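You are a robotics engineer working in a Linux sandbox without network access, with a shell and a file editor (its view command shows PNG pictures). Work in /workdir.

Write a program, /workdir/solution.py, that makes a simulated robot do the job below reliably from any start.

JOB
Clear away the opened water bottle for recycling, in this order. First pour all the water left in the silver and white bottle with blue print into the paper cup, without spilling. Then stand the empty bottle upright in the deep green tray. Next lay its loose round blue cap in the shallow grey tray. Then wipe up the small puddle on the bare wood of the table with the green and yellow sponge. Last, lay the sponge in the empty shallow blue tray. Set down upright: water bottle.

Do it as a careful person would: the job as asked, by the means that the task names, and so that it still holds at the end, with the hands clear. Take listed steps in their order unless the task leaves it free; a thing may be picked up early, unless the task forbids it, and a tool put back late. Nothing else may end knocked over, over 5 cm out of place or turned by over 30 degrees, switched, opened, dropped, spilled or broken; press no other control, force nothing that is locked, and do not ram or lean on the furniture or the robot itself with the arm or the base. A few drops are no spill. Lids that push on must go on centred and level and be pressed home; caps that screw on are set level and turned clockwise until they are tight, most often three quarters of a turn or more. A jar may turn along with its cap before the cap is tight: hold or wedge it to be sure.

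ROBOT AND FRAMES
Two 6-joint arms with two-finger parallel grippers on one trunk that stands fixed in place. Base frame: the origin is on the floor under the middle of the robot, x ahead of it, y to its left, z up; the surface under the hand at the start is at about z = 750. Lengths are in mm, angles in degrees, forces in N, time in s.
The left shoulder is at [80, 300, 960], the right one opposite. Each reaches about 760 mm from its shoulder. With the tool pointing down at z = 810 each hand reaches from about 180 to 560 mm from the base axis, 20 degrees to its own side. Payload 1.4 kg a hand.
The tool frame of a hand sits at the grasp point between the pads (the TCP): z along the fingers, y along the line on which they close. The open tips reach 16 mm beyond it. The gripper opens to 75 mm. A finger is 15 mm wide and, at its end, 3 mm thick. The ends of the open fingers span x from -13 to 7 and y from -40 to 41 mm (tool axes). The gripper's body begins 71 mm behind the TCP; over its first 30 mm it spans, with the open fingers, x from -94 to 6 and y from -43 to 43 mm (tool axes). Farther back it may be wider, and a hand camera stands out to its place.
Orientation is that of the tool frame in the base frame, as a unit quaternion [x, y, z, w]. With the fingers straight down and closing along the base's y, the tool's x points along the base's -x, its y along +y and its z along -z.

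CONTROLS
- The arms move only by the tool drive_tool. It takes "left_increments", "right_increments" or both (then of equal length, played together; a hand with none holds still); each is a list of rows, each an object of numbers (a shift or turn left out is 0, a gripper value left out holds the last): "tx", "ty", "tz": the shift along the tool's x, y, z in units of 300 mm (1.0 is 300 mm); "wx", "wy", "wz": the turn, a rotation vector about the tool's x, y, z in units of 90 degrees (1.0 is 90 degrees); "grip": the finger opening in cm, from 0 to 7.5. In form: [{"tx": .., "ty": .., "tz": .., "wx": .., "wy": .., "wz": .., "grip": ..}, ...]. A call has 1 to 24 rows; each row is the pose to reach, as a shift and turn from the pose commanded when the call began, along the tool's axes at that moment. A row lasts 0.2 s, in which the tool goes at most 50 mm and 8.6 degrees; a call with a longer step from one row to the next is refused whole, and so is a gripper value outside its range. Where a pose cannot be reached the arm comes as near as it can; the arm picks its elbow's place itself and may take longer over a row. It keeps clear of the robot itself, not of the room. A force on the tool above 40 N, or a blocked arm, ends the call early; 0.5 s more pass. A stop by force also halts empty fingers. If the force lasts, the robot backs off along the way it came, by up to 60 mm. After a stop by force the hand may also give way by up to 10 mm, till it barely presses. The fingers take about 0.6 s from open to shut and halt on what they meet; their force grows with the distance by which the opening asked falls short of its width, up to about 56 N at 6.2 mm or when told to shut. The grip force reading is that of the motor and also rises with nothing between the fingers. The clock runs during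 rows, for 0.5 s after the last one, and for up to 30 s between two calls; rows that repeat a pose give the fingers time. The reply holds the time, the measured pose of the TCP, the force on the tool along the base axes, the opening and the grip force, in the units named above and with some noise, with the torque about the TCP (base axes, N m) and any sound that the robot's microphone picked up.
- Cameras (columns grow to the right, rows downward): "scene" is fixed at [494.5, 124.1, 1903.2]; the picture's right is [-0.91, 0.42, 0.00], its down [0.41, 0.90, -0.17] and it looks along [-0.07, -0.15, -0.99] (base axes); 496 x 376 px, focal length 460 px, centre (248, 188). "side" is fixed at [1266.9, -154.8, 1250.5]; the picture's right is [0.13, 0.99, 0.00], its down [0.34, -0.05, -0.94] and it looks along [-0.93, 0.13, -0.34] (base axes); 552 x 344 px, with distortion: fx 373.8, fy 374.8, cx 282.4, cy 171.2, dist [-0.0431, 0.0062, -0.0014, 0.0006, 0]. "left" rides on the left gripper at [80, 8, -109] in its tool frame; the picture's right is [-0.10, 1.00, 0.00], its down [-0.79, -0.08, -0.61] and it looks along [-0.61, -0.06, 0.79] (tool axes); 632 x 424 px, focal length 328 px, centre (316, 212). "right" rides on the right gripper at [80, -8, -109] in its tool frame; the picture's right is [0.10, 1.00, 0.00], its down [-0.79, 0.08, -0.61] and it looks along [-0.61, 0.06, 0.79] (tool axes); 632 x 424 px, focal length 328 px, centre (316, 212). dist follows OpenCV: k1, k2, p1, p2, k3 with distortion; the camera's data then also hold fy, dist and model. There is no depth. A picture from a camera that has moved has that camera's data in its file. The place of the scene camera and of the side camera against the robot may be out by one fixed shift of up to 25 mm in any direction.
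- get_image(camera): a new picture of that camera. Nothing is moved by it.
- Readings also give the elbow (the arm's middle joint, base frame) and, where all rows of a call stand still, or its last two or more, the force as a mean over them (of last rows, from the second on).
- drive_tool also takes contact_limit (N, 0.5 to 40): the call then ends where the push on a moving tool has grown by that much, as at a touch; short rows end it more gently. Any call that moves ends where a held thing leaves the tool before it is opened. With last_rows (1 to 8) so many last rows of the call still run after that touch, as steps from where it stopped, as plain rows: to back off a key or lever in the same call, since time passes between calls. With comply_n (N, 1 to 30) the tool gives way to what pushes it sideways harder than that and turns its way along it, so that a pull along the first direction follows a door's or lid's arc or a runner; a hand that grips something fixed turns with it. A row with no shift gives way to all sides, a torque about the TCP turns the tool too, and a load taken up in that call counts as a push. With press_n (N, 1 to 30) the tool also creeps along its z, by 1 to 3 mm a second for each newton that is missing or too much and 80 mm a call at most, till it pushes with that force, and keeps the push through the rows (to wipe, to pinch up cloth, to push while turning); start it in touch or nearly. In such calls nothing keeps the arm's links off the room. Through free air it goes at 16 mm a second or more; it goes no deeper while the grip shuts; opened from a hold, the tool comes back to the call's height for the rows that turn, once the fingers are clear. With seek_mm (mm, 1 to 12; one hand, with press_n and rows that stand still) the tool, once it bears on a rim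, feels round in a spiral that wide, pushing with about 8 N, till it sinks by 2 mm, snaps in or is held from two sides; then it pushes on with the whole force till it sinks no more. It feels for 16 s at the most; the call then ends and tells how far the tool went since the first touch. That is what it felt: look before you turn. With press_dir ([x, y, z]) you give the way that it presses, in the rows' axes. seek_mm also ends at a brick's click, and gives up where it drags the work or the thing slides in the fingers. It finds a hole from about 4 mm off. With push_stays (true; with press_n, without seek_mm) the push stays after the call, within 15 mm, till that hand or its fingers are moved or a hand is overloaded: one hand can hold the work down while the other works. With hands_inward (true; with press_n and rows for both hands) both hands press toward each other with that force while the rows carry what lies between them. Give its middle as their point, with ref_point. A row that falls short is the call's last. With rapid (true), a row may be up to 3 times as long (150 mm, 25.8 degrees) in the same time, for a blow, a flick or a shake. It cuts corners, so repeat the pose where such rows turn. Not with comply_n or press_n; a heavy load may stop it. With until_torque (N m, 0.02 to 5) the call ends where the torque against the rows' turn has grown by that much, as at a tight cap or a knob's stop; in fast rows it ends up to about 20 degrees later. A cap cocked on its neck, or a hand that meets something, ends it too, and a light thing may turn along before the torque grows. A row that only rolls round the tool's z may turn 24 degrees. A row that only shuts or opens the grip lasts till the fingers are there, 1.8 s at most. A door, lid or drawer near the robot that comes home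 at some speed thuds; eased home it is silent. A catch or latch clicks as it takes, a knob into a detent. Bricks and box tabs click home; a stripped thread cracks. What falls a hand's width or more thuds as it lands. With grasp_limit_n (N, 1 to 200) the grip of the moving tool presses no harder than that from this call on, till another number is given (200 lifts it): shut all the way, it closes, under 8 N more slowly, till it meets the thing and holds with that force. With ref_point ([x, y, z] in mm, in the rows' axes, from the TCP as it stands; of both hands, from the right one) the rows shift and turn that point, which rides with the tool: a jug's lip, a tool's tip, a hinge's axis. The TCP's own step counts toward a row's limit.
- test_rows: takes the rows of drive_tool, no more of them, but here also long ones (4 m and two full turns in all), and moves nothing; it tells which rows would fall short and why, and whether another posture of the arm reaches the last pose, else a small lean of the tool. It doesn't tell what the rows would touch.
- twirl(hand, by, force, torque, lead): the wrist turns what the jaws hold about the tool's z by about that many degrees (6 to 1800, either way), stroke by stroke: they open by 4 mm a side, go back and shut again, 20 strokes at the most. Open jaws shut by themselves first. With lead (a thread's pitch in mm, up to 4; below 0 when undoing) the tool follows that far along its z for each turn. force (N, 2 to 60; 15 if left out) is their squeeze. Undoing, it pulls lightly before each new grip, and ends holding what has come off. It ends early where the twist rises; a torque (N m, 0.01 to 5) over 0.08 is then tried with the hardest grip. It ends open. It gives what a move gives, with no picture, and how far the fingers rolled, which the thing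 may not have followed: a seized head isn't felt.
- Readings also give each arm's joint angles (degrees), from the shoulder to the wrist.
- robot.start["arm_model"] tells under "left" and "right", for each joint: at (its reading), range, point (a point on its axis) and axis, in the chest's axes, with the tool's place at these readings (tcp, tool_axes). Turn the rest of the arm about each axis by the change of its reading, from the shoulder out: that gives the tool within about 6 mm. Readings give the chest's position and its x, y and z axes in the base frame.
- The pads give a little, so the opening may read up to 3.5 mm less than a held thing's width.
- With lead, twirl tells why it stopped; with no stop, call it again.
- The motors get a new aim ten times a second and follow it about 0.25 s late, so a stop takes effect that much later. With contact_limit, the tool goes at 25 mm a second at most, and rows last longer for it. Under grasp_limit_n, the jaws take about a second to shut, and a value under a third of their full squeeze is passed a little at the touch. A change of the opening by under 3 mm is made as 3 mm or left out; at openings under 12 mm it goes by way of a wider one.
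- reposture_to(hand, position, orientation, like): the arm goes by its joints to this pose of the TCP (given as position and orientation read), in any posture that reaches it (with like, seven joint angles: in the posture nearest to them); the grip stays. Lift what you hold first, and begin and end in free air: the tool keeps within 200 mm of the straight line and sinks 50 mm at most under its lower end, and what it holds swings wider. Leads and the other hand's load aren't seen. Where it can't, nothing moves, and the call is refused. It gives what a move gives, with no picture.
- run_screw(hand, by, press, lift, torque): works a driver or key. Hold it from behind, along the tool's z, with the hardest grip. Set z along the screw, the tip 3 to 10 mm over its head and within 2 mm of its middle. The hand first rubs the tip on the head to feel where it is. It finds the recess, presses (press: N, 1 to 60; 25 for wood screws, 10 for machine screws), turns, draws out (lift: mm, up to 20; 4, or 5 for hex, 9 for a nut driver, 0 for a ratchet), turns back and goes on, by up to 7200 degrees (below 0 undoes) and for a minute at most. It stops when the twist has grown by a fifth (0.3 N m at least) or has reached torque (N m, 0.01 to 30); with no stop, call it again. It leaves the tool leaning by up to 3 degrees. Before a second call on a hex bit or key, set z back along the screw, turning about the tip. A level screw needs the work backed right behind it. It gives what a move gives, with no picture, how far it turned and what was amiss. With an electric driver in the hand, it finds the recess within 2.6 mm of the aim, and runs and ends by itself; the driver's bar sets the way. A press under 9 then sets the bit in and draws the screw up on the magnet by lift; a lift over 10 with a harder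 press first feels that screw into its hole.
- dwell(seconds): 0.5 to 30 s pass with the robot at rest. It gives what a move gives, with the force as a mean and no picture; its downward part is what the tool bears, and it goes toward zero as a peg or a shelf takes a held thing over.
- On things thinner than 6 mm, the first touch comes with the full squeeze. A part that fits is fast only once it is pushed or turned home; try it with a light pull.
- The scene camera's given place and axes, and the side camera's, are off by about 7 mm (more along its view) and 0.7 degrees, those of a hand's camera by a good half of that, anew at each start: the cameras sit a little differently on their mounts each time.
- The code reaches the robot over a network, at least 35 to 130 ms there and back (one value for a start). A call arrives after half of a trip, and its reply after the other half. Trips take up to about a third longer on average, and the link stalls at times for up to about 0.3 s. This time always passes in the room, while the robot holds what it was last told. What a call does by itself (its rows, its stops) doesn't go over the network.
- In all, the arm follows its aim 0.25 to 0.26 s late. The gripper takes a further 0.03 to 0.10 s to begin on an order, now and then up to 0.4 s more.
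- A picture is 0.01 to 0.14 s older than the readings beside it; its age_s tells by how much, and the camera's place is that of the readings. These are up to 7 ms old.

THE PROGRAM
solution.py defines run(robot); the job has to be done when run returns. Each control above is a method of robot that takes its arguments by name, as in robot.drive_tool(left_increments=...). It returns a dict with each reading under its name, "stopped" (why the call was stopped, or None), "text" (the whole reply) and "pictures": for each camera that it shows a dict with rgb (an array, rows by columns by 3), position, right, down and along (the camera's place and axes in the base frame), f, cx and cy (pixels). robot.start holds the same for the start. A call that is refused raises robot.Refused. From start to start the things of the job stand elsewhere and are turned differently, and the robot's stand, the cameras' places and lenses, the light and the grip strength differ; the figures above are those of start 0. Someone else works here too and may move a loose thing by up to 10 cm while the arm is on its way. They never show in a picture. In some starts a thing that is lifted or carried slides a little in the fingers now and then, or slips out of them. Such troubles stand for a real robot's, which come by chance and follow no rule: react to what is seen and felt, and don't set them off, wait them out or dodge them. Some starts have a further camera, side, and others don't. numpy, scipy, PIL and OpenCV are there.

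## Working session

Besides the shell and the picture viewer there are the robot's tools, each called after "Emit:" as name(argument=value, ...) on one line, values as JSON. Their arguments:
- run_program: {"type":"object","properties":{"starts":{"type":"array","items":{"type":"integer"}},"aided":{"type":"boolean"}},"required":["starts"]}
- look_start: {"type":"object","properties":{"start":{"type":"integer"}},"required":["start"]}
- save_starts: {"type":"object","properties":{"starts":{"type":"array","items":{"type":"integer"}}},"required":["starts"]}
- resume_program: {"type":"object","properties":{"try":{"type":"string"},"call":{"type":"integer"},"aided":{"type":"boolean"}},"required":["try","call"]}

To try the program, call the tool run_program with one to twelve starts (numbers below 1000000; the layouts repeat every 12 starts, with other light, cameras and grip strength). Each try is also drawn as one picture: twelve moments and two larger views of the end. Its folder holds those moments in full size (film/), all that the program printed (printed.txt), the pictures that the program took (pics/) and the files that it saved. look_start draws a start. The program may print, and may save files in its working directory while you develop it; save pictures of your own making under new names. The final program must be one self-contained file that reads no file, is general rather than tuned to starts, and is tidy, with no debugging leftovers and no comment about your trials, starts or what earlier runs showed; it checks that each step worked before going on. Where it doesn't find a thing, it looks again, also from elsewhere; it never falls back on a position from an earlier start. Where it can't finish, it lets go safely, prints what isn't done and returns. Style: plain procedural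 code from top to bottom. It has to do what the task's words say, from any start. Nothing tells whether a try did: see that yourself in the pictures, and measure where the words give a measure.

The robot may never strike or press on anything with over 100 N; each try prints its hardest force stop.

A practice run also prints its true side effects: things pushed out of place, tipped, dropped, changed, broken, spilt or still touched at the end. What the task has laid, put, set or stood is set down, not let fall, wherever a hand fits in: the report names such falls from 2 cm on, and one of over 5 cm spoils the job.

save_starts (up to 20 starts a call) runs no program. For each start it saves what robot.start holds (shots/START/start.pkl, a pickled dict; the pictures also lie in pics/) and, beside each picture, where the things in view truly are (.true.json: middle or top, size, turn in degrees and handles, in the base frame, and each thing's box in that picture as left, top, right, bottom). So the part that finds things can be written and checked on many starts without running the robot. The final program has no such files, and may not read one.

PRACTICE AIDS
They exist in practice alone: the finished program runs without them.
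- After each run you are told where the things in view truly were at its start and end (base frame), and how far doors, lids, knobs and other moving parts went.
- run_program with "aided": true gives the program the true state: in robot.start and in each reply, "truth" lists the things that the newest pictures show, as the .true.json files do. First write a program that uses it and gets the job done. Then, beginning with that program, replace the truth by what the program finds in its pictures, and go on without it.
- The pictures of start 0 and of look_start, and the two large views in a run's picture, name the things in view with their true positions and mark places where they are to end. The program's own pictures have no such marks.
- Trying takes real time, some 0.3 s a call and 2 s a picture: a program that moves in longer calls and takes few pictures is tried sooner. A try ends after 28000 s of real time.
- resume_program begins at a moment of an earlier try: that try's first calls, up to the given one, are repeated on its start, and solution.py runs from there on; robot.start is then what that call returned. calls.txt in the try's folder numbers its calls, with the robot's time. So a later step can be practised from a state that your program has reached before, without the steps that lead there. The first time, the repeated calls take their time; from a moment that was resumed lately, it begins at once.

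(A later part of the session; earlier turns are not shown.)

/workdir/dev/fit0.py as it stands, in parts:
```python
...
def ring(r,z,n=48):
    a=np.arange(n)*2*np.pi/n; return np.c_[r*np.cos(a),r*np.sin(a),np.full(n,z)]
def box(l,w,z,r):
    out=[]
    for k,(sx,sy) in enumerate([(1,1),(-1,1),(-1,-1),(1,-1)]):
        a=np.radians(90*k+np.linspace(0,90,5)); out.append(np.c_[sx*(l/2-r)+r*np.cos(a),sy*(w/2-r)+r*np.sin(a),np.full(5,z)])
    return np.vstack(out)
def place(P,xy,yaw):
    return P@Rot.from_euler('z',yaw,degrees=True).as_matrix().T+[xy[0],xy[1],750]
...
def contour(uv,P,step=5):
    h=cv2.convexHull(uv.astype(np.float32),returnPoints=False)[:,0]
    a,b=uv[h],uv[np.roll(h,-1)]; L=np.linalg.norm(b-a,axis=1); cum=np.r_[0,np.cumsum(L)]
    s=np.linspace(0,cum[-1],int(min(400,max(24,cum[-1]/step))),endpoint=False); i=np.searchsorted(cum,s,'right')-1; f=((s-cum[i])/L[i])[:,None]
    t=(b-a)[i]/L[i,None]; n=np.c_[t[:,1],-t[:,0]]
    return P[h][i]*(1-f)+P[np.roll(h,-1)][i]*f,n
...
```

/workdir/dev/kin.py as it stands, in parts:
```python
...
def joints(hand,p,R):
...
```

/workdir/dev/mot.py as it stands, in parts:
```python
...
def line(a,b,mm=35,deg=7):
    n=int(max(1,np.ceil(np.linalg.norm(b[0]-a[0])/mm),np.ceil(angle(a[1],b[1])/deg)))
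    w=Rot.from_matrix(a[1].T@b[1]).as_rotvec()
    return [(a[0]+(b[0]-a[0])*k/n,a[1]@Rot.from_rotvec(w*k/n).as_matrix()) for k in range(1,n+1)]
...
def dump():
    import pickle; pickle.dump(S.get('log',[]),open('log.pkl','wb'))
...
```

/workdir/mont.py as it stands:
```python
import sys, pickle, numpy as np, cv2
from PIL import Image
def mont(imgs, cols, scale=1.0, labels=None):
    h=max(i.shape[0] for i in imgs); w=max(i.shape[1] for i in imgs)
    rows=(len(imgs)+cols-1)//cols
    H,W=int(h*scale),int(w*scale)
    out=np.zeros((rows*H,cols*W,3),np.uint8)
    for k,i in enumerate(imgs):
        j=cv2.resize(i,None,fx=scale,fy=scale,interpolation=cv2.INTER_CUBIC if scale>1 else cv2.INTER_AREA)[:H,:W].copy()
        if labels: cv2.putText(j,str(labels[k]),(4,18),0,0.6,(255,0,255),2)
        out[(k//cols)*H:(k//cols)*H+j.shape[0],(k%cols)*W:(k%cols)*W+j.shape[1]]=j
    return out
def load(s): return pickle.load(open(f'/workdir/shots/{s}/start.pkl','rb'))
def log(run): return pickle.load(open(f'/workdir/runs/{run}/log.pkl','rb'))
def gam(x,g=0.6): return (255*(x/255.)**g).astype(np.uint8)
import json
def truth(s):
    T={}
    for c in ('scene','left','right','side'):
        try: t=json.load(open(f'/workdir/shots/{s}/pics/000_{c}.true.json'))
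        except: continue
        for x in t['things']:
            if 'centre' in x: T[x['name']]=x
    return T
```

View /workdir/pics/t.png

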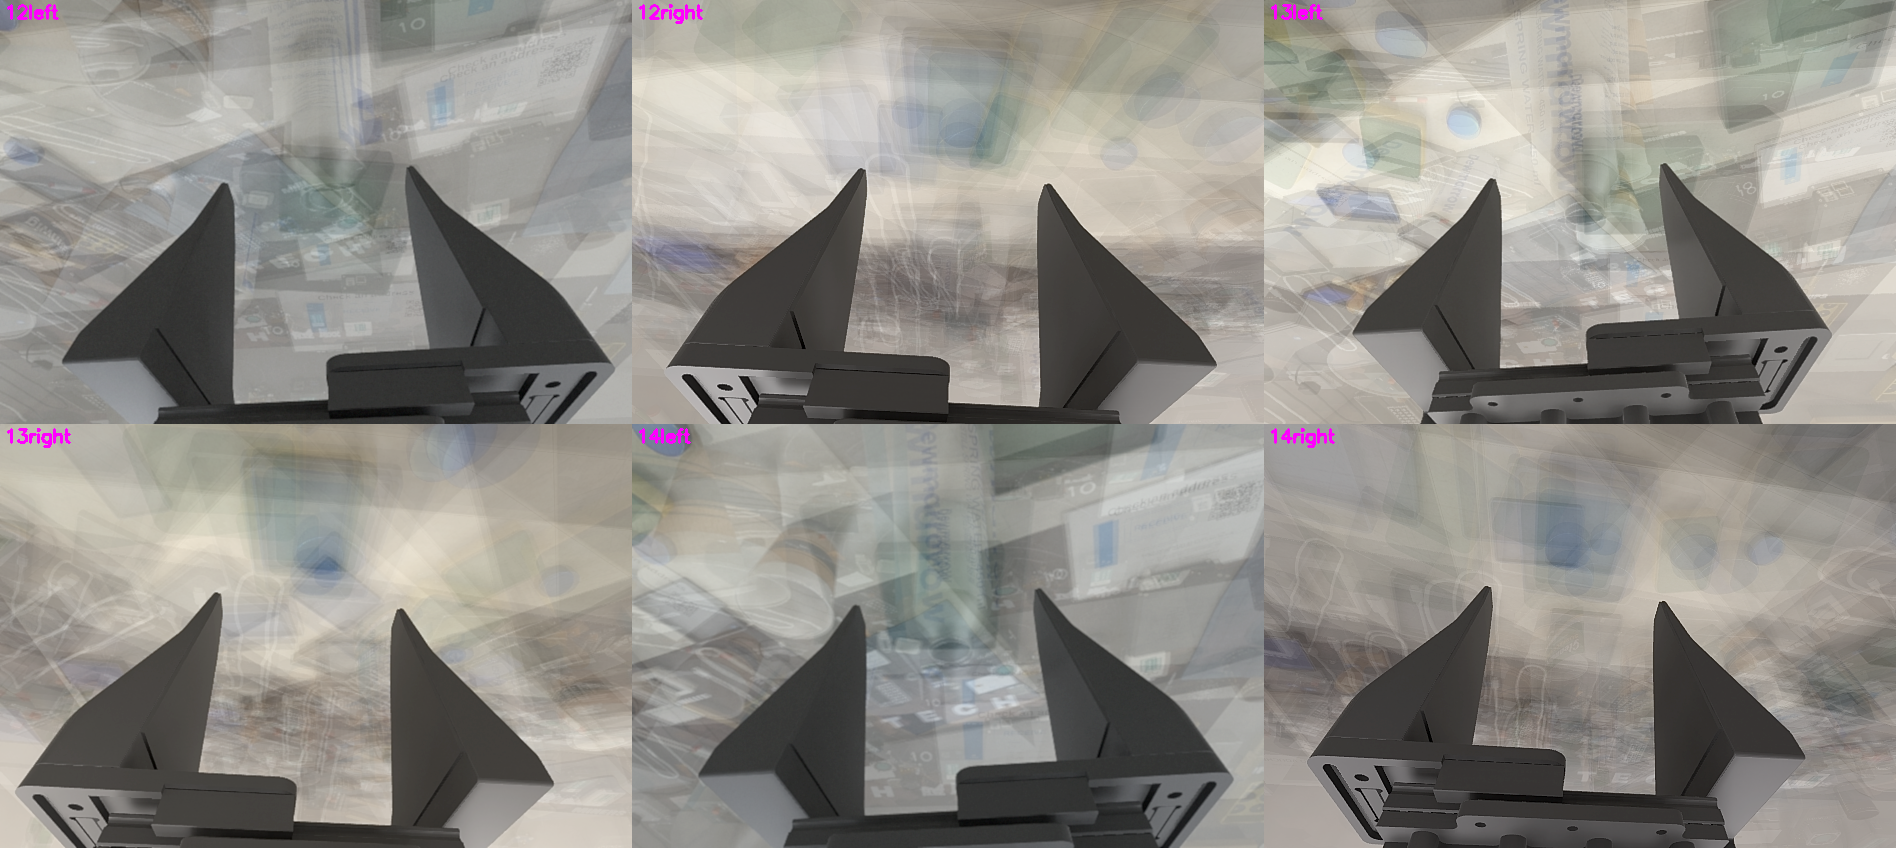

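```bash
cd /workdir; cat > dev/fingerfit.py <<'E'
from mont import *
from kin import *
from scipy.ndimage import map_coordinates, gaussian_filter
from scipy.optimize import least_squares
M=pickle.load(open('/tmp/means.pkl','rb'))
R0=np.array([[-0.0975,0.9952,0],[0,0,0],[-0.609,-0.0597,0.791]]); R0[1]=np.cross(R0[2],R0[0]); R0=R0.T; u,_,vt=np.linalg.svd(R0); R0=u@vt; print(R0.T)
c0=np.array([80,8,-108.6]); f=328.3; pp=np.array([315.5,211.5])
D={}
for (s,h),m in M.items():
    g=m.mean(2); g=g if h=='left' else g[:,::-1]
    gs=gaussian_filter(g,1.0)
    thr=0.5*(np.median(gs[240:280,190:215])+np.percentile(gs[150:260,280:350],30))
    n,lab=cv2.connectedComponents(cv2.morphologyEx((gs<thr).astype(np.uint8),cv2.MORPH_OPEN,np.ones((3,3))))
    k=lab==lab[280,190]; k|=lab==lab[280,470]
    E=[]
    for side,(a,b) in enumerate(((40,300),(340,630))):
        top=np.argmax(k[:,a:b].any(1))
        for v in range(top+3,top+125,3):
            xs=np.nonzero(k[v,a:b])[0]+a
            for j,x in enumerate((xs[0],xs[-1])):
                t=np.arange(-4,4.01,.25); pr=map_coordinates(gs,[np.full_like(t,v),x+t],order=1); d=np.gradient(pr)*(1 if j else -1); d=np.maximum(d-d.max()/2,0)
                if d.sum()>0: E.append((side,int(j!=side),x+(d*t).sum()/d.sum(),v,v-top))
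        E.append((side,2,np.nonzero(k[top,a:b])[0].mean()+a,top-.5,0))
    D[s,h]=np.array(E)
keys=list(D)
ZO=np.array([-50,-35,-20,-8,0,8,16.]);ZI=np.array([-45,-30,-15,-5,3,10,17.])
def back(E,m):
    R=Rot.from_rotvec(np.radians(m[3:])).as_matrix()@R0; c=c0+m[:3]
    d=np.c_[(E[:,2:4]-pp)/f,np.ones(len(E))]@R.T; sg=2*E[:,0]-1
    t=np.where(E[:,1]==1,(sg*37.5-c[1])/d[:,1],(6-c[0])/d[:,0]); return c+d*t[:,None],sg
def res(x):
    out=[]; yo,xi=x[:7],x[7:14]
    for i,k in enumerate(keys):
        m=x[15+6*i:21+6*i]; E=D[k]; P,sg=back(E,m)
        r=np.where(E[:,1]==1,(P[:,0]-np.interp(P[:,2],ZI,xi))*.25,np.where(E[:,1]==0,sg*P[:,1]-np.interp(P[:,2],ZO,yo),3*(P[:,2]-x[14])))
        out+= [r/.2,m[:3]/4,m[3:]/.4]
    return np.concatenate(out)
x0=np.r_[np.linspace(62,40,7),np.linspace(-70,0,7),16,np.zeros(6*24)]
r=least_squares(res,x0,loss='soft_l1',max_nfev=60); x=r.x
print(x[:15].round(1),np.median(abs(r.fun))); m=x[15:].reshape(-1,6); print(m.round(1)); print(m.mean(0),m.std(0))
pickle.dump(dict(zip(keys,m)),open('/tmp/mounts.pkl','wb'))
im=np.full((700,1500,3),255,np.uint8)
for i,k in enumerate(keys):
    P,sg=back(D[k],m[i])
    for p,s,e in zip(P,sg,D[k]):
        u=(s*p[1]-30)*10 if e[1]!=1 else 1400+p[0]*10
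        cv2.circle(im,(int(u),int(250-p[2]*10)),1,(255,0,0) if s>0 else (0,0,255),-1)
Image.fromarray(im).save('pics/t.png')
E
./py dev/fingerfit.py
```

```text
[[-9.75143906e-02  9.95234115e-01  1.42136797e-05]
 [-7.87181407e-01 -7.71203650e-02 -6.11880610e-01]
 [-6.08963362e-01 -5.96783536e-02  7.90950137e-01]]
[ 58.9  52.8  46.5  42.5  41.6  40.   39.2 -44.1 -38.3 -31.1 -24.3 -19.3
 -13.2  -4.1  13.2] 0.5284364721239942
[[ -5.3   0.4   7.1   0.1   0.3   0.8]
 [ -4.7  -0.3   6.9  -0.8   0.2  -0.8]
 [ -0.9  -0.6  -3.9  -0.5   0.4  -0.1]
 [ -3.   -3.    5.7  -0.    0.2   0.2]
 [ -5.2  -1.2   3.7  -0.5   0.6  -0.1]
 [-17.7 -15.6 -10.3  -6.3   7.3   0.1]
 [  1.3  -3.   -2.4  -0.5   0.1  -0.9]
 [ -4.7   2.3  -4.4  -0.3   0.5  -0.1]
 [ -5.5   1.6   4.9   0.4   0.5   0.7]
 [ -9.2   1.7   9.   -0.3   0.7   0.1]
 [ -1.2  -4.6  -1.5  -0.4   0.4  -0.2]
 [ -7.1   1.2   7.5  -0.2   0.3  -0.4]
 [ -1.1  -1.    3.3   0.1   0.4   0.1]
 [ -6.8  -3.7   8.    0.2   0.2   0.1]
 [ -1.   -1.8  -3.6  -0.6   0.   -0.9]
 [ -0.9  -4.1   0.4  -1.   -0.2  -2. ]
 [ -5.    0.4   0.    0.1  -0.2   0.2]
 [ -3.    1.2  -4.6   0.    0.4   0.4]
 [  3.4   1.9  -6.5   0.1   1.1   0.2]
 [ -2.4   0.6  -5.2  -0.5   0.5   0.3]
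 [ -5.5  -1.2   7.6  -0.    0.1  -0. ]
 [ -5.2  -0.5   2.6  -0.2   0.2  -1.2]
 [  1.9   2.6  -6.2  -0.2  -0.1   0.6]
 [ -3.5  -0.5   2.5  -0.1   0.2  -0.5]]
[-3.84561892 -1.13481631  0.86758391 -0.47651906  0.58332358 -0.14768461] [4.13087303 3.62997585 5.48854449 1.26113757 1.43640215 0.62247808]
```

View /workdir/pics/t.png

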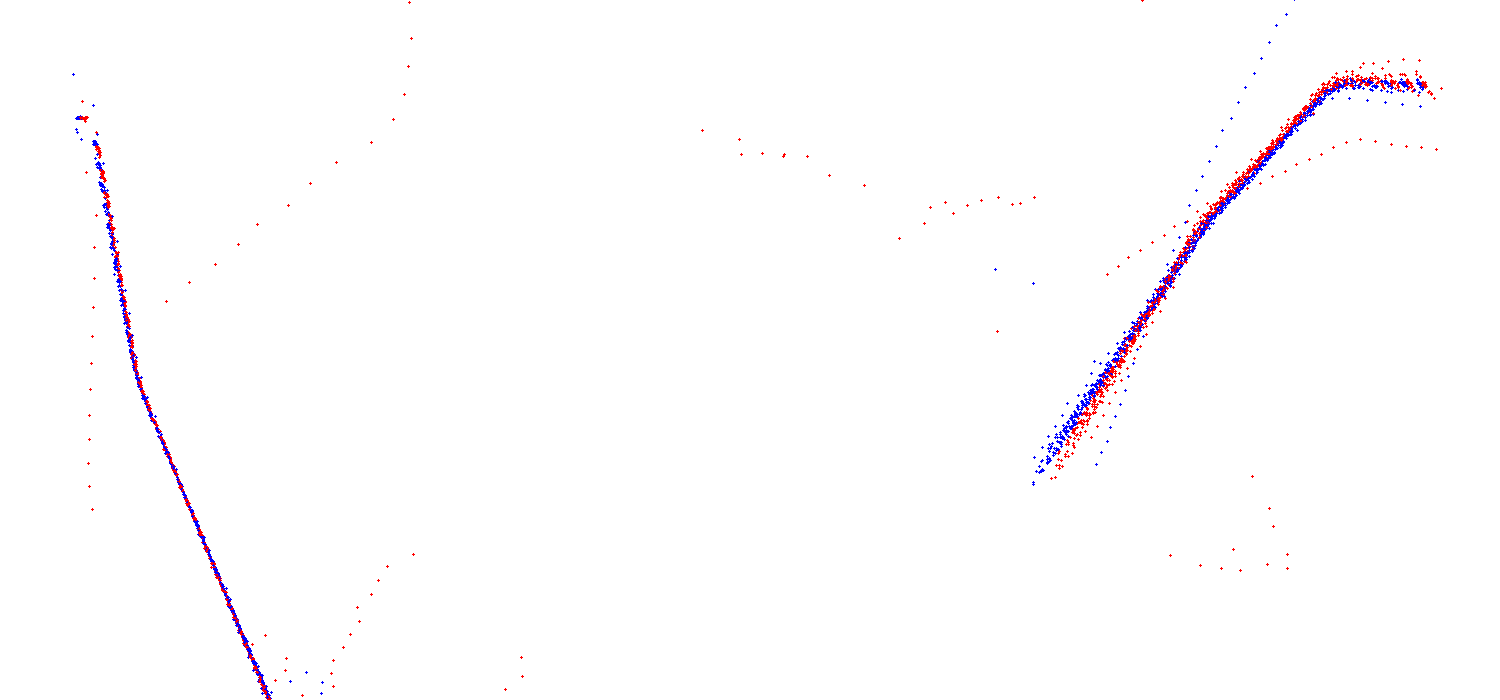

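```bash
cd /workdir; cat > dev/gt.py <<'E'
from mont import *
from kin import *
from fit0 import ring,box,place,contour
from scipy.ndimage import map_coordinates, gaussian_filter
R0=np.array([[-0.0975,0.9952,0],[-.7872,-.0771,-.6119],[-0.609,-0.0597,0.791]]).T
u,_,vt=np.linalg.svd(R0); R0=u@vt
MOUNT={'left':(np.array([80,8,-108.6]),R0),'right':(np.array([80,-8,-108.6]),np.diag([1,-1,1])@R0@np.diag([-1,1,1]))}
mounts=pickle.load(open('/tmp/mounts.pkl','rb')); mounts[14,'right']=np.array([-9,0,9,0,0,0.])
def mount(s,h):
    m=mounts[s,h]+[1.5,0,0,0,0,0]; c,R=MOUNT['left']; c=c+m[:3]; R=Rot.from_rotvec(np.radians(m[3:])).as_matrix()@R
    return (c,R) if h=='left' else (c*[1,-1,1],np.diag([1,-1,1])@R@np.diag([-1,1,1]))
def proj(pic,P,c,R):
    q=(P-c)@R; return q[...,:2]/np.maximum(q[...,2:],1)*pic['f']+[pic['cx'],pic['cy']]-0.5
def syaw(t):
    c=np.array(t['corners'])[:,:2]; e=max([c[1]-c[0]+c[2]-c[3],c[2]-c[1]+c[3]-c[0]],key=np.linalg.norm); return np.degrees(np.arctan2(e[1],e[0]))
def models(T):
    M=[]
    for n,l,w,h in (('green dice tray',150,150,28),('grey plate tray',104,104,12.4),('blue card tray',76,104,10)):
        t=T[n]; M.append((n,place(np.vstack([box(l,w,0,4),box(l,w,h,4)]),t['centre'],t['yaw']),1))
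    t=T['sponge']
    M.append(('sponge',place(np.vstack([box(90,60,1,7),box(90,60,31,7)]),t['centre'],syaw(t)),1))
    M.append(('cap',place(np.vstack([ring(19.8,0),ring(19.8,15.5)]),T['water can cap']['centre'],0),1))
    M.append(('cup',place(np.vstack([ring(30,0),ring(44.7,111)]),T['paper cup']['centre'],0),0))
    M.append(('bottle',place(np.vstack([ring(28,0),ring(31.2,5),ring(31.2,140)]),T['water can']['centre'],0),0))
    M.append(('mouth',place(ring(15,180),T['water can']['centre'],0),1))
    return M
def fmask(pic,c,R):
    m=np.zeros(pic['rgb'].shape[:2],np.uint8)
    for s in (1,-1):
        P=np.array([[9,35,19],[9,42,19],[-8,35,19],[9,68,-62],[-94,35,-62],[9,35,-62],[-94,68,-62]])*[1,s,1]
        cv2.fillConvexPoly(m,cv2.convexHull(proj(pic,P,c,R).astype(np.int32)),1)
    cv2.fillConvexPoly(m,cv2.convexHull(proj(pic,np.array([[x,y,z] for x in (9,-94) for y in (-80,80) for z in(-60,-90)]),c,R).astype(np.int32)),1)
    return cv2.dilate(m,np.ones((5,5)))>0
def points(pic,M,c,R,fm):
    H,W=fm.shape;PP=[];NN=[];SS=[];II=[]
    hulls=[(np.linalg.norm(P.mean(0)[:2]-c[:2]),cv2.convexHull(proj(pic,P,c,R).astype(np.float32))) for n,P,s in M if n in('cup','bottle','sponge') and ((P-c)@R[:,2]).min()>30]
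    for i,(n,P,sg) in enumerate(M):
        if ((P-c)@R[:,2]).min()<30: continue
        p,nn=contour(proj(pic,P,c,R),P); uv=proj(pic,p,c,R)
        ok=(uv[:,0]>3)&(uv[:,0]<W-4)&(uv[:,1]>3)&(uv[:,1]<H-4); p,nn,uv=p[ok],nn[ok],uv[ok]
        ok=~fm[uv[:,1].astype(int),uv[:,0].astype(int)]
        d=np.linalg.norm(P.mean(0)[:2]-c[:2])
        for dd,h in hulls:
            if dd<d-20: ok&=np.array([cv2.pointPolygonTest(h,(float(a),float(b)),True)<-3 for a,b in uv],bool)
        PP.append(p[ok]);NN.append(nn[ok]);SS.append(np.full(ok.sum(),sg));II.append(np.full(ok.sum(),i))
    return np.vstack(PP),np.vstack(NN),np.concatenate(SS),np.concatenate(II)
def fitcam(pic,M,c,R,fm,ranges=(10,6,4,3,3),search=True):
    im=gaussian_filter(np.sqrt(pic['rgb']/255.),(0.8,0.8,0))
    if search:
        g=gaussian_filter(im.min(2),2); gy,gx=np.gradient(g); gx[fm]=0; gy[fm]=0
        P,N,SG,I=points(pic,M,c,R,fm); A=np.array([[a,b,e] for a in np.arange(-8,8.1,.5) for b in np.arange(-8,8.1,.5) for e in np.arange(-6,6.1,1.5)])
        P,N,SG=P[::2],N[::2],SG[::2]
        Rs=R@Rot.from_rotvec(np.radians(A)).as_matrix(); q=(P-c)@Rs; uv=np.clip((q[...,:2]/q[...,2:]*pic['f']+[pic['cx'],pic['cy']]).astype(int),0,[fm.shape[1]-1,fm.shape[0]-1])
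        v=gx[uv[...,1],uv[...,0]]*N[:,0]+gy[uv[...,1],uv[...,0]]*N[:,1]; sc=(np.where(SG,v,abs(v)*.3)).sum(1); R=Rs[sc.argmax()]
    for rg in ranges:
        P,N,SG,I=points(pic,M,c,R,fm); uv=proj(pic,P,c,R)
        s=np.arange(-rg-1,rg+1.01,0.25); pts=uv[:,None]+s[None,:,None]*N[:,None]
        prof=np.stack([map_coordinates(im[...,k],[pts[...,1],pts[...,0]],order=1,mode='nearest') for k in range(3)],-1)
        d=prof[:,4:]-prof[:,:-4]; s=s[2:-2]
        g=np.where(SG[:,None],np.maximum(prof.min(2)[:,4:]-prof.min(2)[:,:-4],0),np.linalg.norm(d,axis=2)/1.7)
        k=np.argmax(g*np.exp(-0.5*(s/rg)**2),1); tgt=uv+s[k,None]*N; w0=np.minimum(g.max(1)/0.05,1)*np.where(SG,1,.4)
        for it in range(6):
            uv=proj(pic,P,c,R); r=((tgt-uv)*N).sum(1); J=[]
            for j in range(6):
                d=np.zeros(6); d[j]=1e-3
                J.append(((proj(pic,P,c+d[:3],Rot.from_rotvec(np.radians(d[3:])).as_matrix()@R)-uv)*N).sum(1)/1e-3)
            J=np.array(J).T; w=w0/(1+(r/(rg/2.5))**2)**2; Hh=J.T@(J*w[:,None])
            d=np.linalg.solve(Hh+np.diag([.03]*3+[.1]*3)*rg,J.T@(w*r)); c=c+d[:3]; R=Rot.from_rotvec(np.radians(d[3:])).as_matrix()@R
    return c,R,r,Hh,I
def draw(pic,M,c,R,k=1):
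    im=cv2.resize(pic['rgb'],None,fx=k,fy=k,interpolation=cv2.INTER_CUBIC)
    for n,P,s in M:
        if ((P-c)@R[:,2]).min()<30: continue
        h=cv2.convexHull(((proj(pic,P,c,R)+.5)*k-.5).astype(np.float32)); cv2.polylines(im,[(h*16).astype(np.int32)],True,(255,0,255),1,cv2.LINE_AA,4)
    return im
if __name__=='__main__':
    out={}
    for s in range(12,24):
        L=log(f'005_start{s}'); M=models(L[-1][4]); line=[]
        for i,(tag,cam,pic,r,T) in enumerate(L):
            if tag in('park','l3'): continue
            if cam=='scene':
                u,_,vt=np.linalg.svd(np.array([pic['right'],pic['down'],pic['along']]).T); c,R=pic['position'],u@vt; fm=np.zeros(pic['rgb'].shape[:2],bool)
            else:
                Rt=Rot.from_quat(r[cam+'_orientation']).as_matrix(); mc,mR=mount(s,cam); c,R=r[cam+'_position']+Rt@mc,Rt@mR; fm=fmask(pic,mc,mR)
            c1,R1,res,Hh,I=fitcam(pic,M,c,R,fm)
            out[s,i]=dict(tag=tag,cam=cam,c=c1,R=R1,c0=c,R0=R,H=Hh,res=res,I=I,r=r,fm=np.packbits(fm)); line.append(f'{tag}:{np.median(abs(res)):.1f}')
        print(s,*line)
    pickle.dump(out,open('/tmp/gt.pkl','wb'))
E
time ./py dev/gt.py
```

```text
12 start:0.3 start:0.3 parked:0.5 watch:0.5 watch:0.5 wide:0.4 l1:0.5 l2:0.5 l1b:0.5 wide:0.5 c0:0.3 c1:0.5 c2:0.5 g0:0.2 g1:0.2 s0:0.5 s1:0.5 s2:0.5 b0:0.5 b1:0.6 b2:0.5 wide2:0.5
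13 start:0.3 start:0.3 parked:0.3 watch:0.5 watch:0.3 wide:0.5 l1:0.5 l2:0.5 l1b:0.5 wide:0.5 c0:0.6 c1:0.5 c2:0.4 g0:0.2 g1:0.2 s0:0.5 s1:0.6 s2:0.5 b0:0.4 b1:0.3 b2:0.3 wide2:0.5
14 start:0.2 start:0.5 parked:0.3 watch:0.7 watch:0.5 wide:0.3 l1:0.7 l2:0.5 l1b:0.7 wide:0.6 c0:0.5 c1:0.5 c2:0.5 g0:0.3 g1:0.4 s0:0.5 s1:0.5 s2:0.5 b0:0.3 b1:0.2 b2:0.3 wide2:0.5
15 start:0.3 start:0.5 parked:0.5 watch:0.7 watch:0.5 wide:0.5 l1:0.5 l2:0.5 l1b:0.5 wide:0.7 c0:0.5 c1:0.7 c2:0.5 g0:0.3 g1:0.3 s0:0.5 s1:0.5 s2:0.5 b0:0.7 b1:0.5 b2:0.7 wide2:0.7
16 start:0.3 start:0.5 parked:0.5 watch:0.5 watch:0.3 wide:0.5 l1:0.5 l2:0.4 l1b:0.5 wide:0.5 c0:0.5 c1:0.3 c2:0.5 g0:0.2 g1:0.3 s0:0.5 s1:0.5 s2:0.6 b0:0.3 b1:0.3 b2:0.3 wide2:0.5
17 start:0.2 start:0.5 parked:0.5 watch:0.5 watch:0.5 wide:0.5 l1:0.5 l2:0.5 l1b:0.4 wide:0.5 c0:0.5 c1:0.7 c2:0.5 g0:0.3 g1:0.2 s0:0.3 s1:0.4 s2:0.3 b1:0.2 wide2:0.5
18 start:0.3 start:0.5 parked:0.5 watch:0.5 watch:0.5 wide:0.3 l1:0.5 l2:0.5 l1b:0.5 wide:0.6 c0:0.5 c1:0.6 c2:0.5 g0:0.2 g1:0.2 s0:0.3 s1:0.3 s2:0.3 b0:0.5 b1:0.5 b2:0.5 wide2:0.6
19 start:0.3 start:0.5 parked:0.5 watch:0.6 watch:0.5 wide:0.5 l1:0.5 l2:0.5 l1b:0.5 wide:0.5 c0:0.5 c1:0.5 c2:0.4 g0:0.3 g1:0.4 s0:0.5 s1:0.5 s2:0.3 b0:0.3 b1:0.3 b2:0.3 wide2:0.5
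20 start:0.3 start:0.5 parked:0.5 watch:0.5 watch:0.5 wide:0.5 l1:0.5 l2:0.6 l1b:0.5 wide:0.5 c0:0.3 c1:0.5 c2:0.5 g0:0.5 g1:0.3 s0:0.7 s1:0.6 s2:0.8 b0:0.2 b1:0.2 b2:0.2 wide2:0.5
21 start:0.3 start:0.6 parked:0.5 watch:0.5 watch:0.5 wide:0.3 l1:0.5 l2:0.5 l1b:0.5 wide:0.5 c0:0.4 c1:0.5 c2:0.3 g0:0.3 g1:0.2 s0:0.5 s1:0.5 s2:0.6 b0:0.5 b1:0.6 b2:0.5 wide2:0.6
22 start:0.2 start:0.7 parked:0.3 watch:0.4 watch:0.3 wide:0.5 l1:0.7 l2:0.3 l1b:0.6 wide:0.4 c0:0.6 c1:0.5 c2:0.7 g0:0.2 g1:0.2 s0:0.5 s1:0.5 s2:0.6 b0:0.3 b1:0.4 b2:0.3 wide2:0.3
23 start:0.2 start:0.5 parked:0.5 watch:0.5 watch:0.5 wide:0.5 l1:0.5 l2:0.3 l1b:0.5 wide:0.7 c0:0.4 c1:0.3 c2:0.5 g0:0.2 g1:0.2 s0:0.5 s1:0.5 s2:0.5 b0:0.7 b1:0.3 b2:0.5 wide2:0.5
real	0m27.042s
user	0m24.750s
sys	0m2.276s
```

```bash
cd /workdir; cat > dev/errmodel.py <<'E'
from gt import *
G=pickle.load(open('/tmp/gt.pkl','rb'))
np.set_printoptions(linewidth=200,suppress=True,precision=1)
for s in (12,13,16):
  for (ss,i),g in G.items():
    if ss!=s or g['cam']=='scene': continue
    h=g['cam']; mc,mR=mount(s,h); Rt=g['R']@mR.T; pt=g['c']-Rt@mc; r=g['r']; Rm=Rot.from_quat(r[h+'_orientation']).as_matrix()
    q=np.delete(r[h+'_joint angles'],2); qt=joints(h,pt,Rt)
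    sd=np.sqrt(np.diag(np.linalg.inv(g['H'])))*2
    print(s,h,g['tag'].ljust(6),'dp',pt-r[h+'_position'],'dR',np.degrees(Rot.from_matrix(Rt@Rm.T).as_rotvec()),'dq',None if qt is None else qt-q,'q',q.round(0),'sd',sd[:3].max().round(1),sd[3:].max().round(1))
E
./py dev/errmodel.py
```

```text
12 left start  dp [-3.1 -3.1  2.2] dR [-0.1 -4.3  1. ] dq [ 0.4 -4.8  5.7 -5.2  0.   1.5] q [ 0. 26. 92. 62. 90. -0.] sd 2.9 0.5
12 right start  dp [-1.4 -3.3  1.6] dR [-1.1  0.3 -1.7] dq [-0.2 -0.  -0.2  0.6  1.1  1.5] q [ 0. 27. 93. 60. 90. -0.] sd 0.9 0.2
12 right watch  dp [-4.3 -6.7 -6.2] dR [-1.6 -1.2 -2.3] dq [ 1.  -1.8  2.7 -0.8  2.9  2.5] q [ 40. -14. 107.  69.  90.   0.] sd 2.3 0.3
12 left wide   dp [-7.9 -5.3  3.4] dR [-0.3 -4.6  1.2] dq [ 1.1 -5.8  4.  -3.   0.2  2.2] q [ 0. -5. 99. 80. 90. -0.] sd 2.5 0.4
12 left l1     dp [-5.  -2.7  4.9] dR [-1.4 -3.9  0.5] dq [ 0.5 -5.9  8.3 -6.6  0.1  1. ] q [16. 31. 58. 73. 90.  0.] sd 1.2 0.2
12 left l2     dp [-7.5 -2.3  7.3] dR [-1.2 -4.5  0.2] dq [ 0.8 -4.3  6.5 -6.7  0.9  0.5] q [ 17.  15. 105.  15.  90.   0.] sd 1.3 0.4
12 left l1b    dp [-4.9 -3.1  5. ] dR [-1.3 -3.9  0.5] dq [ 0.5 -5.6  8.  -6.5  0.2  1. ] q [17. 30. 61. 71. 90. -0.] sd 1.3 0.2
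12 right wide   dp [-3.9 -4.6 -0.9] dR [-1.3 -0.2 -1.9] dq [-0.4 -0.9  1.1 -0.2  1.4  1.4] q [ 0. -4. 98. 80. 90. -0.] sd 2.3 0.4
12 right c0     dp [-3.  -6.  -3.6] dR [-1.2 -1.  -2.2] dq [ 0.1 -1.1  2.2 -1.3  2.1  1.9] q [ 30.  12. 109.  44.  90.   0.] sd 1.1 0.2
12 right c1     dp [-2.3 -5.1  1.3] dR [-1.2  0.3 -2.9] dq [ 0.3 -0.3 -0.2  1.8  2.2  2.5] q [ 31.  20. 124.  10.  98.  14.] sd 0.6 0.1
12 right c2     dp [-0.7 -9.8 -7.7] dR [-0.2 -1.8 -0.9] dq [-0.9 -1.8  4.3 -3.9  1.  -0.2] q [ 30.  13. 110.  43.  90.   1.] sd 1.3 0.3
12 right g0     dp [-3.  -1.   9.4] dR [-0.6  2.5 -2.1] dq [ 0.1  1.6 -5.2  6.1  1.3  1.9] q [-1. 36. 76. 47. 90. -0.] sd 5.3 1.0
12 right g1     dp [-4.1  2.4  2.9] dR [-0.1  2.2 -1.9] dq [ 0.5  0.6 -2.5  4.   1.1  2. ] q [-1. 45. 80. 27. 90.  0.] sd 2.0 0.5
12 right s0     dp [-2.  -6.7  1.3] dR [-0.7 -0.4 -1.9] dq [-0.7 -1.   0.6  0.3  1.1  0.9] q [ 17.  -3. 124.  42.  99.  28.] sd 1.2 0.2
12 right s1     dp [-1.8 -4.   0.5] dR [-0.4 -0.2 -1.7] dq [-0.2 -0.5  0.5  0.3  1.1  1.2] q [ 15.   4. 136.  17. 102.  26.] sd 0.6 0.1
12 right s2     dp [-1.7 -7.1  1.1] dR [-0.9 -0.3 -2. ] dq [-0.7 -0.8  0.5  0.4  1.2  0.9] q [ 16.  -3. 125.  42. 100.  28.] sd 1.2 0.2
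12 right b0     dp [-3.9 11.9 -0.3] dR [-3.7  0.4 -3.8] dq [ 4.6 -1.1  1.3 -0.2  6.3  6.8] q [-10.   0. 121.  39.  87.  -7.] sd 2.6 0.5
12 right b1     dp [-4.4  7.6  2.9] dR [-3.1  1.3 -4.2] dq [ 3.7 -0.8 -0.1  1.8  6.6  5.6] q [-10.   9. 130.  14.  87.  -7.] sd 1.1 0.3
12 right b2     dp [-2.2 12.4 -4.1] dR [-3.1 -0.  -4. ] dq [ 4.4 -1.   2.1 -1.6  5.7  7. ] q [-11.   1. 121.  39.  87.  -7.] sd 2.4 0.5
12 right wide2  dp [-4.  -4.7 -0.9] dR [-1.2  0.  -2.1] dq [-0.5 -0.8  1.  -0.1  1.2  1.4] q [-0. -3. 99. 80. 90. -0.] sd 2.4 0.4
13 left start  dp [ 0.8 -7.4  4.8] dR [1.  2.1 2.1] dq [ 1.3  1.8 -3.5  3.7  0.9  3.4] q [ 0. 27. 93. 60. 90. -0.] sd 2.0 0.4
13 right start  dp [-2.4  3.6 10.8] dR [-3.   0.8 -2.2] dq [ 1.6 -0.3 -1.9  3.2  3.   3.7] q [ 0. 27. 93. 60. 90. -0.] sd 3.7 0.7
13 right watch  dp [-2.6  5.5  4. ] dR [-2.1 -0.9 -2.8] dq [ 3.2  1.4 -2.   1.7  3.9  5.1] q [ 39. -14. 107.  69.  90.   0.] sd 2.5 0.3
13 left wide   dp [-4.  -3.7  4.6] dR [-1.   1.1  1.4] dq [ 0.1  0.3 -1.3  2.1 -0.8  1.5] q [ 0. -4. 98. 80. 90.  1.] sd 2.4 0.3
13 left l1     dp [-4.5  3.1 -0.9] dR [-0.3  1.5  1. ] dq [-0.7  0.1  0.   1.2 -0.7  0.5] q [22. -0. 98. 64. 90.  0.] sd 1.3 0.2
13 left l2     dp [-4.2  2.9 -6.3] dR [-0.2  1.5  0.2] dq [-0.7  0.3  0.6  0.5 -0.9  0.2] q [ 22. -14. 134.  15.  90.  -0.] sd 0.9 0.2
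13 left l1b    dp [-3.9  3.6 -0.7] dR [-0.2  1.5  0.8] dq [-0.8  0.2 -0.2  1.4 -0.7  0.4] q [22. -0. 99. 63. 90. -0.] sd 1.3 0.2
13 right wide   dp [-7.2  6.3  7. ] dR [-2.9 -0.5 -2.4] dq [ 3.1 -1.5 -0.3  1.5  3.4  5.2] q [ 1. -4. 98. 80. 90.  0.] sd 2.8 0.4
13 right c0     dp [ 1.8 -7.5 -2.5] dR [ 0.6 -0.1 -1.5] dq [-1.2 -1.   2.1 -1.6 -0.3  0.4] q [40. 24. 93. 48. 90.  0.] sd 1.6 0.4
13 right c1     dp [-1.1 -3.1 -1. ] dR [-0.5 -1.  -2.4] dq [ 0.5 -0.5  1.3 -1.   2.2  2.1] q [ 42.  29. 107.  16.  97.  14.] sd 0.7 0.2
13 right c2     dp [-3.5 -1.6 -3.2] dR [-1.4 -1.9 -2. ] dq [ 1.2 -0.9  2.2 -1.6  3.1  2.6] q [41. 24. 95. 47. 91.  1.] sd 1.3 0.3
13 right g0     dp [-4.1  2.2 11. ] dR [-1.6  1.5 -2.1] dq [ 0.9  0.6 -3.7  4.9  2.4  2.4] q [ 7. 37. 74. 48. 90. -0.] sd 4.5 0.9
13 right g1     dp [-4.9  0.7  5.1] dR [-0.5  1.5 -1.8] dq [ 0.4 -0.3 -1.2  3.1  1.3  1.8] q [ 7. 45. 80. 27. 90.  0.] sd 1.9 0.5
13 right s0     dp [ 5.4 -3.6 -9.4] dR [-2.6 -3.  -1.5] dq [ 0.8  0.8  1.2 -1.5  3.9  2.6] q [ 42.  27.  87.  66. 109.  90.] sd 1.6 0.3
13 right s1     dp [ 3.8 -0.1 -0.8] dR [-1.7 -2.6 -1.7] dq [ 1.   0.7 -0.3  0.1  3.   2.9] q [ 42.  30.  98.  51. 116.  90.] sd 0.8 0.3
13 right s2     dp [  6.8  -4.5 -11.2] dR [-3.1 -3.2 -1.5] dq [ 0.8  1.3  1.2 -1.7  4.4  2.6] q [ 42.  27.  88.  67. 111.  90.] sd 1.3 0.3
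13 right b0     dp [-4.8 -2.   6.3] dR [-1.5  1.7 -2.2] dq [ 0.4 -0.2 -1.4  2.4  2.1  2.4] q [ -5.  18. 100.  52.  72. -57.] sd 2.2 0.4
13 right b1     dp [-4.1 -4.1  4. ] dR [-1.1  2.1 -2.1] dq [ 0.  -0.1 -1.4  2.8  1.8  1.8] q [ -4.  23. 110.  32.  69. -55.] sd 1.2 0.2
13 right b2     dp [-4.4 -0.7  6.6] dR [-1.6  1.8 -1.9] dq [ 0.7 -0.  -1.7  2.7  2.1  2.4] q [ -5.  19.  99.  53.  72. -57.] sd 2.0 0.3
13 right wide2  dp [-8.   4.4  4.8] dR [-2.5 -0.7 -2.5] dq [ 2.5 -2.1  0.8  0.8  3.   4.7] q [-0. -4. 98. 80. 90. -0.] sd 2.7 0.4
16 left start  dp [-1.1 -0.9  3.9] dR [ 0.5 -3.3 -1.5] dq [ 0.6 -3.6  3.7 -3.5  0.6 -0.9] q [-0. 26. 93. 62. 90. -0.] sd 1.9 0.5
16 right start  dp [-1.5  9.8  9.5] dR [-3.4  2.3 -2.7] dq [ 2.5  1.5 -4.1  5.   3.2  5.3] q [ 0. 27. 93. 60. 90. -0.] sd 1.8 0.4
16 right watch  dp [-1.8 -0.1 -2.5] dR [-2.   1.4 -2.4] dq [ 0.9  1.7 -1.   1.6  1.6  2.8] q [ 38. -14. 107.  68.  90.   1.] sd 2.3 0.3
16 left wide   dp [-5.9 -2.4  1.7] dR [ 0.4 -4.3 -1.5] dq [ 1.1 -5.1  3.8 -3.   0.5 -0.5] q [  1.  -5. 100.  80.  90.  -0.] sd 2.3 0.4
16 left l1     dp [-3.8 -2.4  5.5] dR [ 0.3 -3.9 -1.7] dq [ 1.  -4.1  4.1 -3.6  0.7 -1.1] q [ 9. 11. 86. 65. 90.  0.] sd 1.8 0.3
16 left l2     dp [-1.1 -0.6  8.3] dR [ 1.1 -3.1 -2.1] dq [ 0.3 -2.6  2.1 -2.5 -0.  -2.3] q [ 10.  -3. 125.  14.  90.   0.] sd 2.3 0.6
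16 left l1b    dp [-3.7 -2.6  5.3] dR [ 0.3 -3.8 -1.8] dq [ 1.  -4.1  3.9 -3.5  0.6 -1.1] q [10. 10. 89. 64. 90. -0.] sd 1.8 0.3
16 right wide   dp [-6.   6.4  2.7] dR [-0.9  0.8 -2.3] dq [ 1.7 -0.4 -0.2  1.5  1.1  3.8] q [ 0. -3. 98. 80. 90. -1.] sd 2.9 0.4
16 right c0     dp [  5.7 -15.6  -8.7] dR [ 1.3  2.5 -0.6] dq [-3.5  0.4  1.4 -0.6 -3.3 -2.3] q [40. 23. 94. 48. 90.  0.] sd 3.4 0.9
16 right c1     dp [ -0.3 -11.6  -5.9] dR [-0.9  1.2 -1.9] dq [-1.1  0.3  0.7  0.7  0.3  0.8] q [ 42.  30. 107.  15.  97.  14.] sd 1.2 0.5
16 right c2     dp [  5.9 -15.8  -7. ] dR [ 1.4  3.  -0.2] dq [-3.6  0.6  0.7  0.2 -3.7 -2.7] q [41. 25. 94. 47. 90.  1.] sd 3.5 1.0
16 right g0     dp [-4.4 -1.9  9.2] dR [ 0.7  2.9 -1.8] dq [-0.5  1.5 -5.   6.4 -0.2  1.4] q [-0. 34. 80. 46. 89. -0.] sd 5.1 1.0
16 right g1     dp [-5.4 -1.1  3. ] dR [ 1.   2.5 -1.4] dq [-0.4  0.7 -2.6  4.6 -0.4  1.4] q [-0. 42. 84. 25. 90.  0.] sd 1.9 0.5
16 right s0     dp [ -2.5  -0.2 -12.2] dR [ 0.4  2.4 -2. ] dq [-0.4  1.9  0.4 -0.7 -0.7  1.8] q [ 16.  16. 103.  52.  72. -61.] sd 2.4 0.7
16 right s1     dp [-2.9 -1.4 -9.5] dR [ 0.1  2.4 -2.1] dq [-0.4  1.7 -0.1 -0.1 -0.3  2.1] q [ 17.  21. 112.  33.  67. -60.] sd 1.3 0.6
16 right s2     dp [ -1.7   0.6 -11.8] dR [ 0.3  2.7 -1.7] dq [-0.4  2.5 -0.4  0.1 -0.9  1.6] q [ 17.  16. 103.  52.  72. -60.] sd 2.4 0.7
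16 right b0     dp [-3.   1.7  2.7] dR [-0.9  0.7 -1.6] dq [ 0.7  0.4 -1.2  2.4  0.9  2.3] q [  8.  19.  95.  61. 110.  80.] sd 2.3 0.5
16 right b1     dp [-1.2  0.6 -0.7] dR [-1.4  0.3 -1.3] dq [ 0.8  0.8 -0.8  1.5  1.4  2.1] q [  8.  26. 104.  44. 116.  80.] sd 0.9 0.3
16 right b2     dp [-2.  -0.1 -1.2] dR [-1.8  0.2 -1.6] dq [ 0.8  0.5 -0.4  1.2  1.7  2.6] q [  8.  22.  96.  61. 111.  80.] sd 1.8 0.4
16 right wide2  dp [-6.2  4.7  0.5] dR [-0.7  0.6 -2.2] dq [ 1.2 -0.7  0.7  0.7  1.   3.3] q [ 0. -4. 98. 81. 90.  1.] sd 2.8 0.4
```

```bash
cd /workdir; cat > /tmp/v.py <<'E'
from gt import *
G=pickle.load(open('/tmp/gt.pkl','rb'))
ims=[]
for s,tag,cam,name in ((16,'g1','right',1),(16,'b1','right',2),(16,'s1','right',3),(16,'c1','right',4),(16,'l1','left',5),(16,'l1','left',6),(16,'start','left',0),(12,'c0','right',5),(13,'l1','left',6)):
    L=log(f'005_start{s}'); M=models(L[-1][4])
    i=[k for k,l in enumerate(L) if l[0]==tag and l[1]==cam][0]; g=G[s,i]; pic=L[i][2]
    uv=proj(pic,M[name][1],g['c'],g['R']); a=uv.min(0)-15; b=uv.max(0)+15+(25 if name==6 else 0); m=(a+b)/2; h=(b-a).max()/2
    k=4; im=draw(pic,M,g['c'],g['R'],k); im=np.pad(im,((600,600),(600,600),(0,0)))
    x0,y0=((m-h)*k+600).astype(int); w=int(2*h*k); ims.append(cv2.resize(im[y0:y0+w,x0:x0+w],(600,600),interpolation=cv2.INTER_AREA))
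Image.fromarray(mont(ims,3,.85)).save('pics/t.png')
E
./py /tmp/v.py
```

```text
(no output)
```

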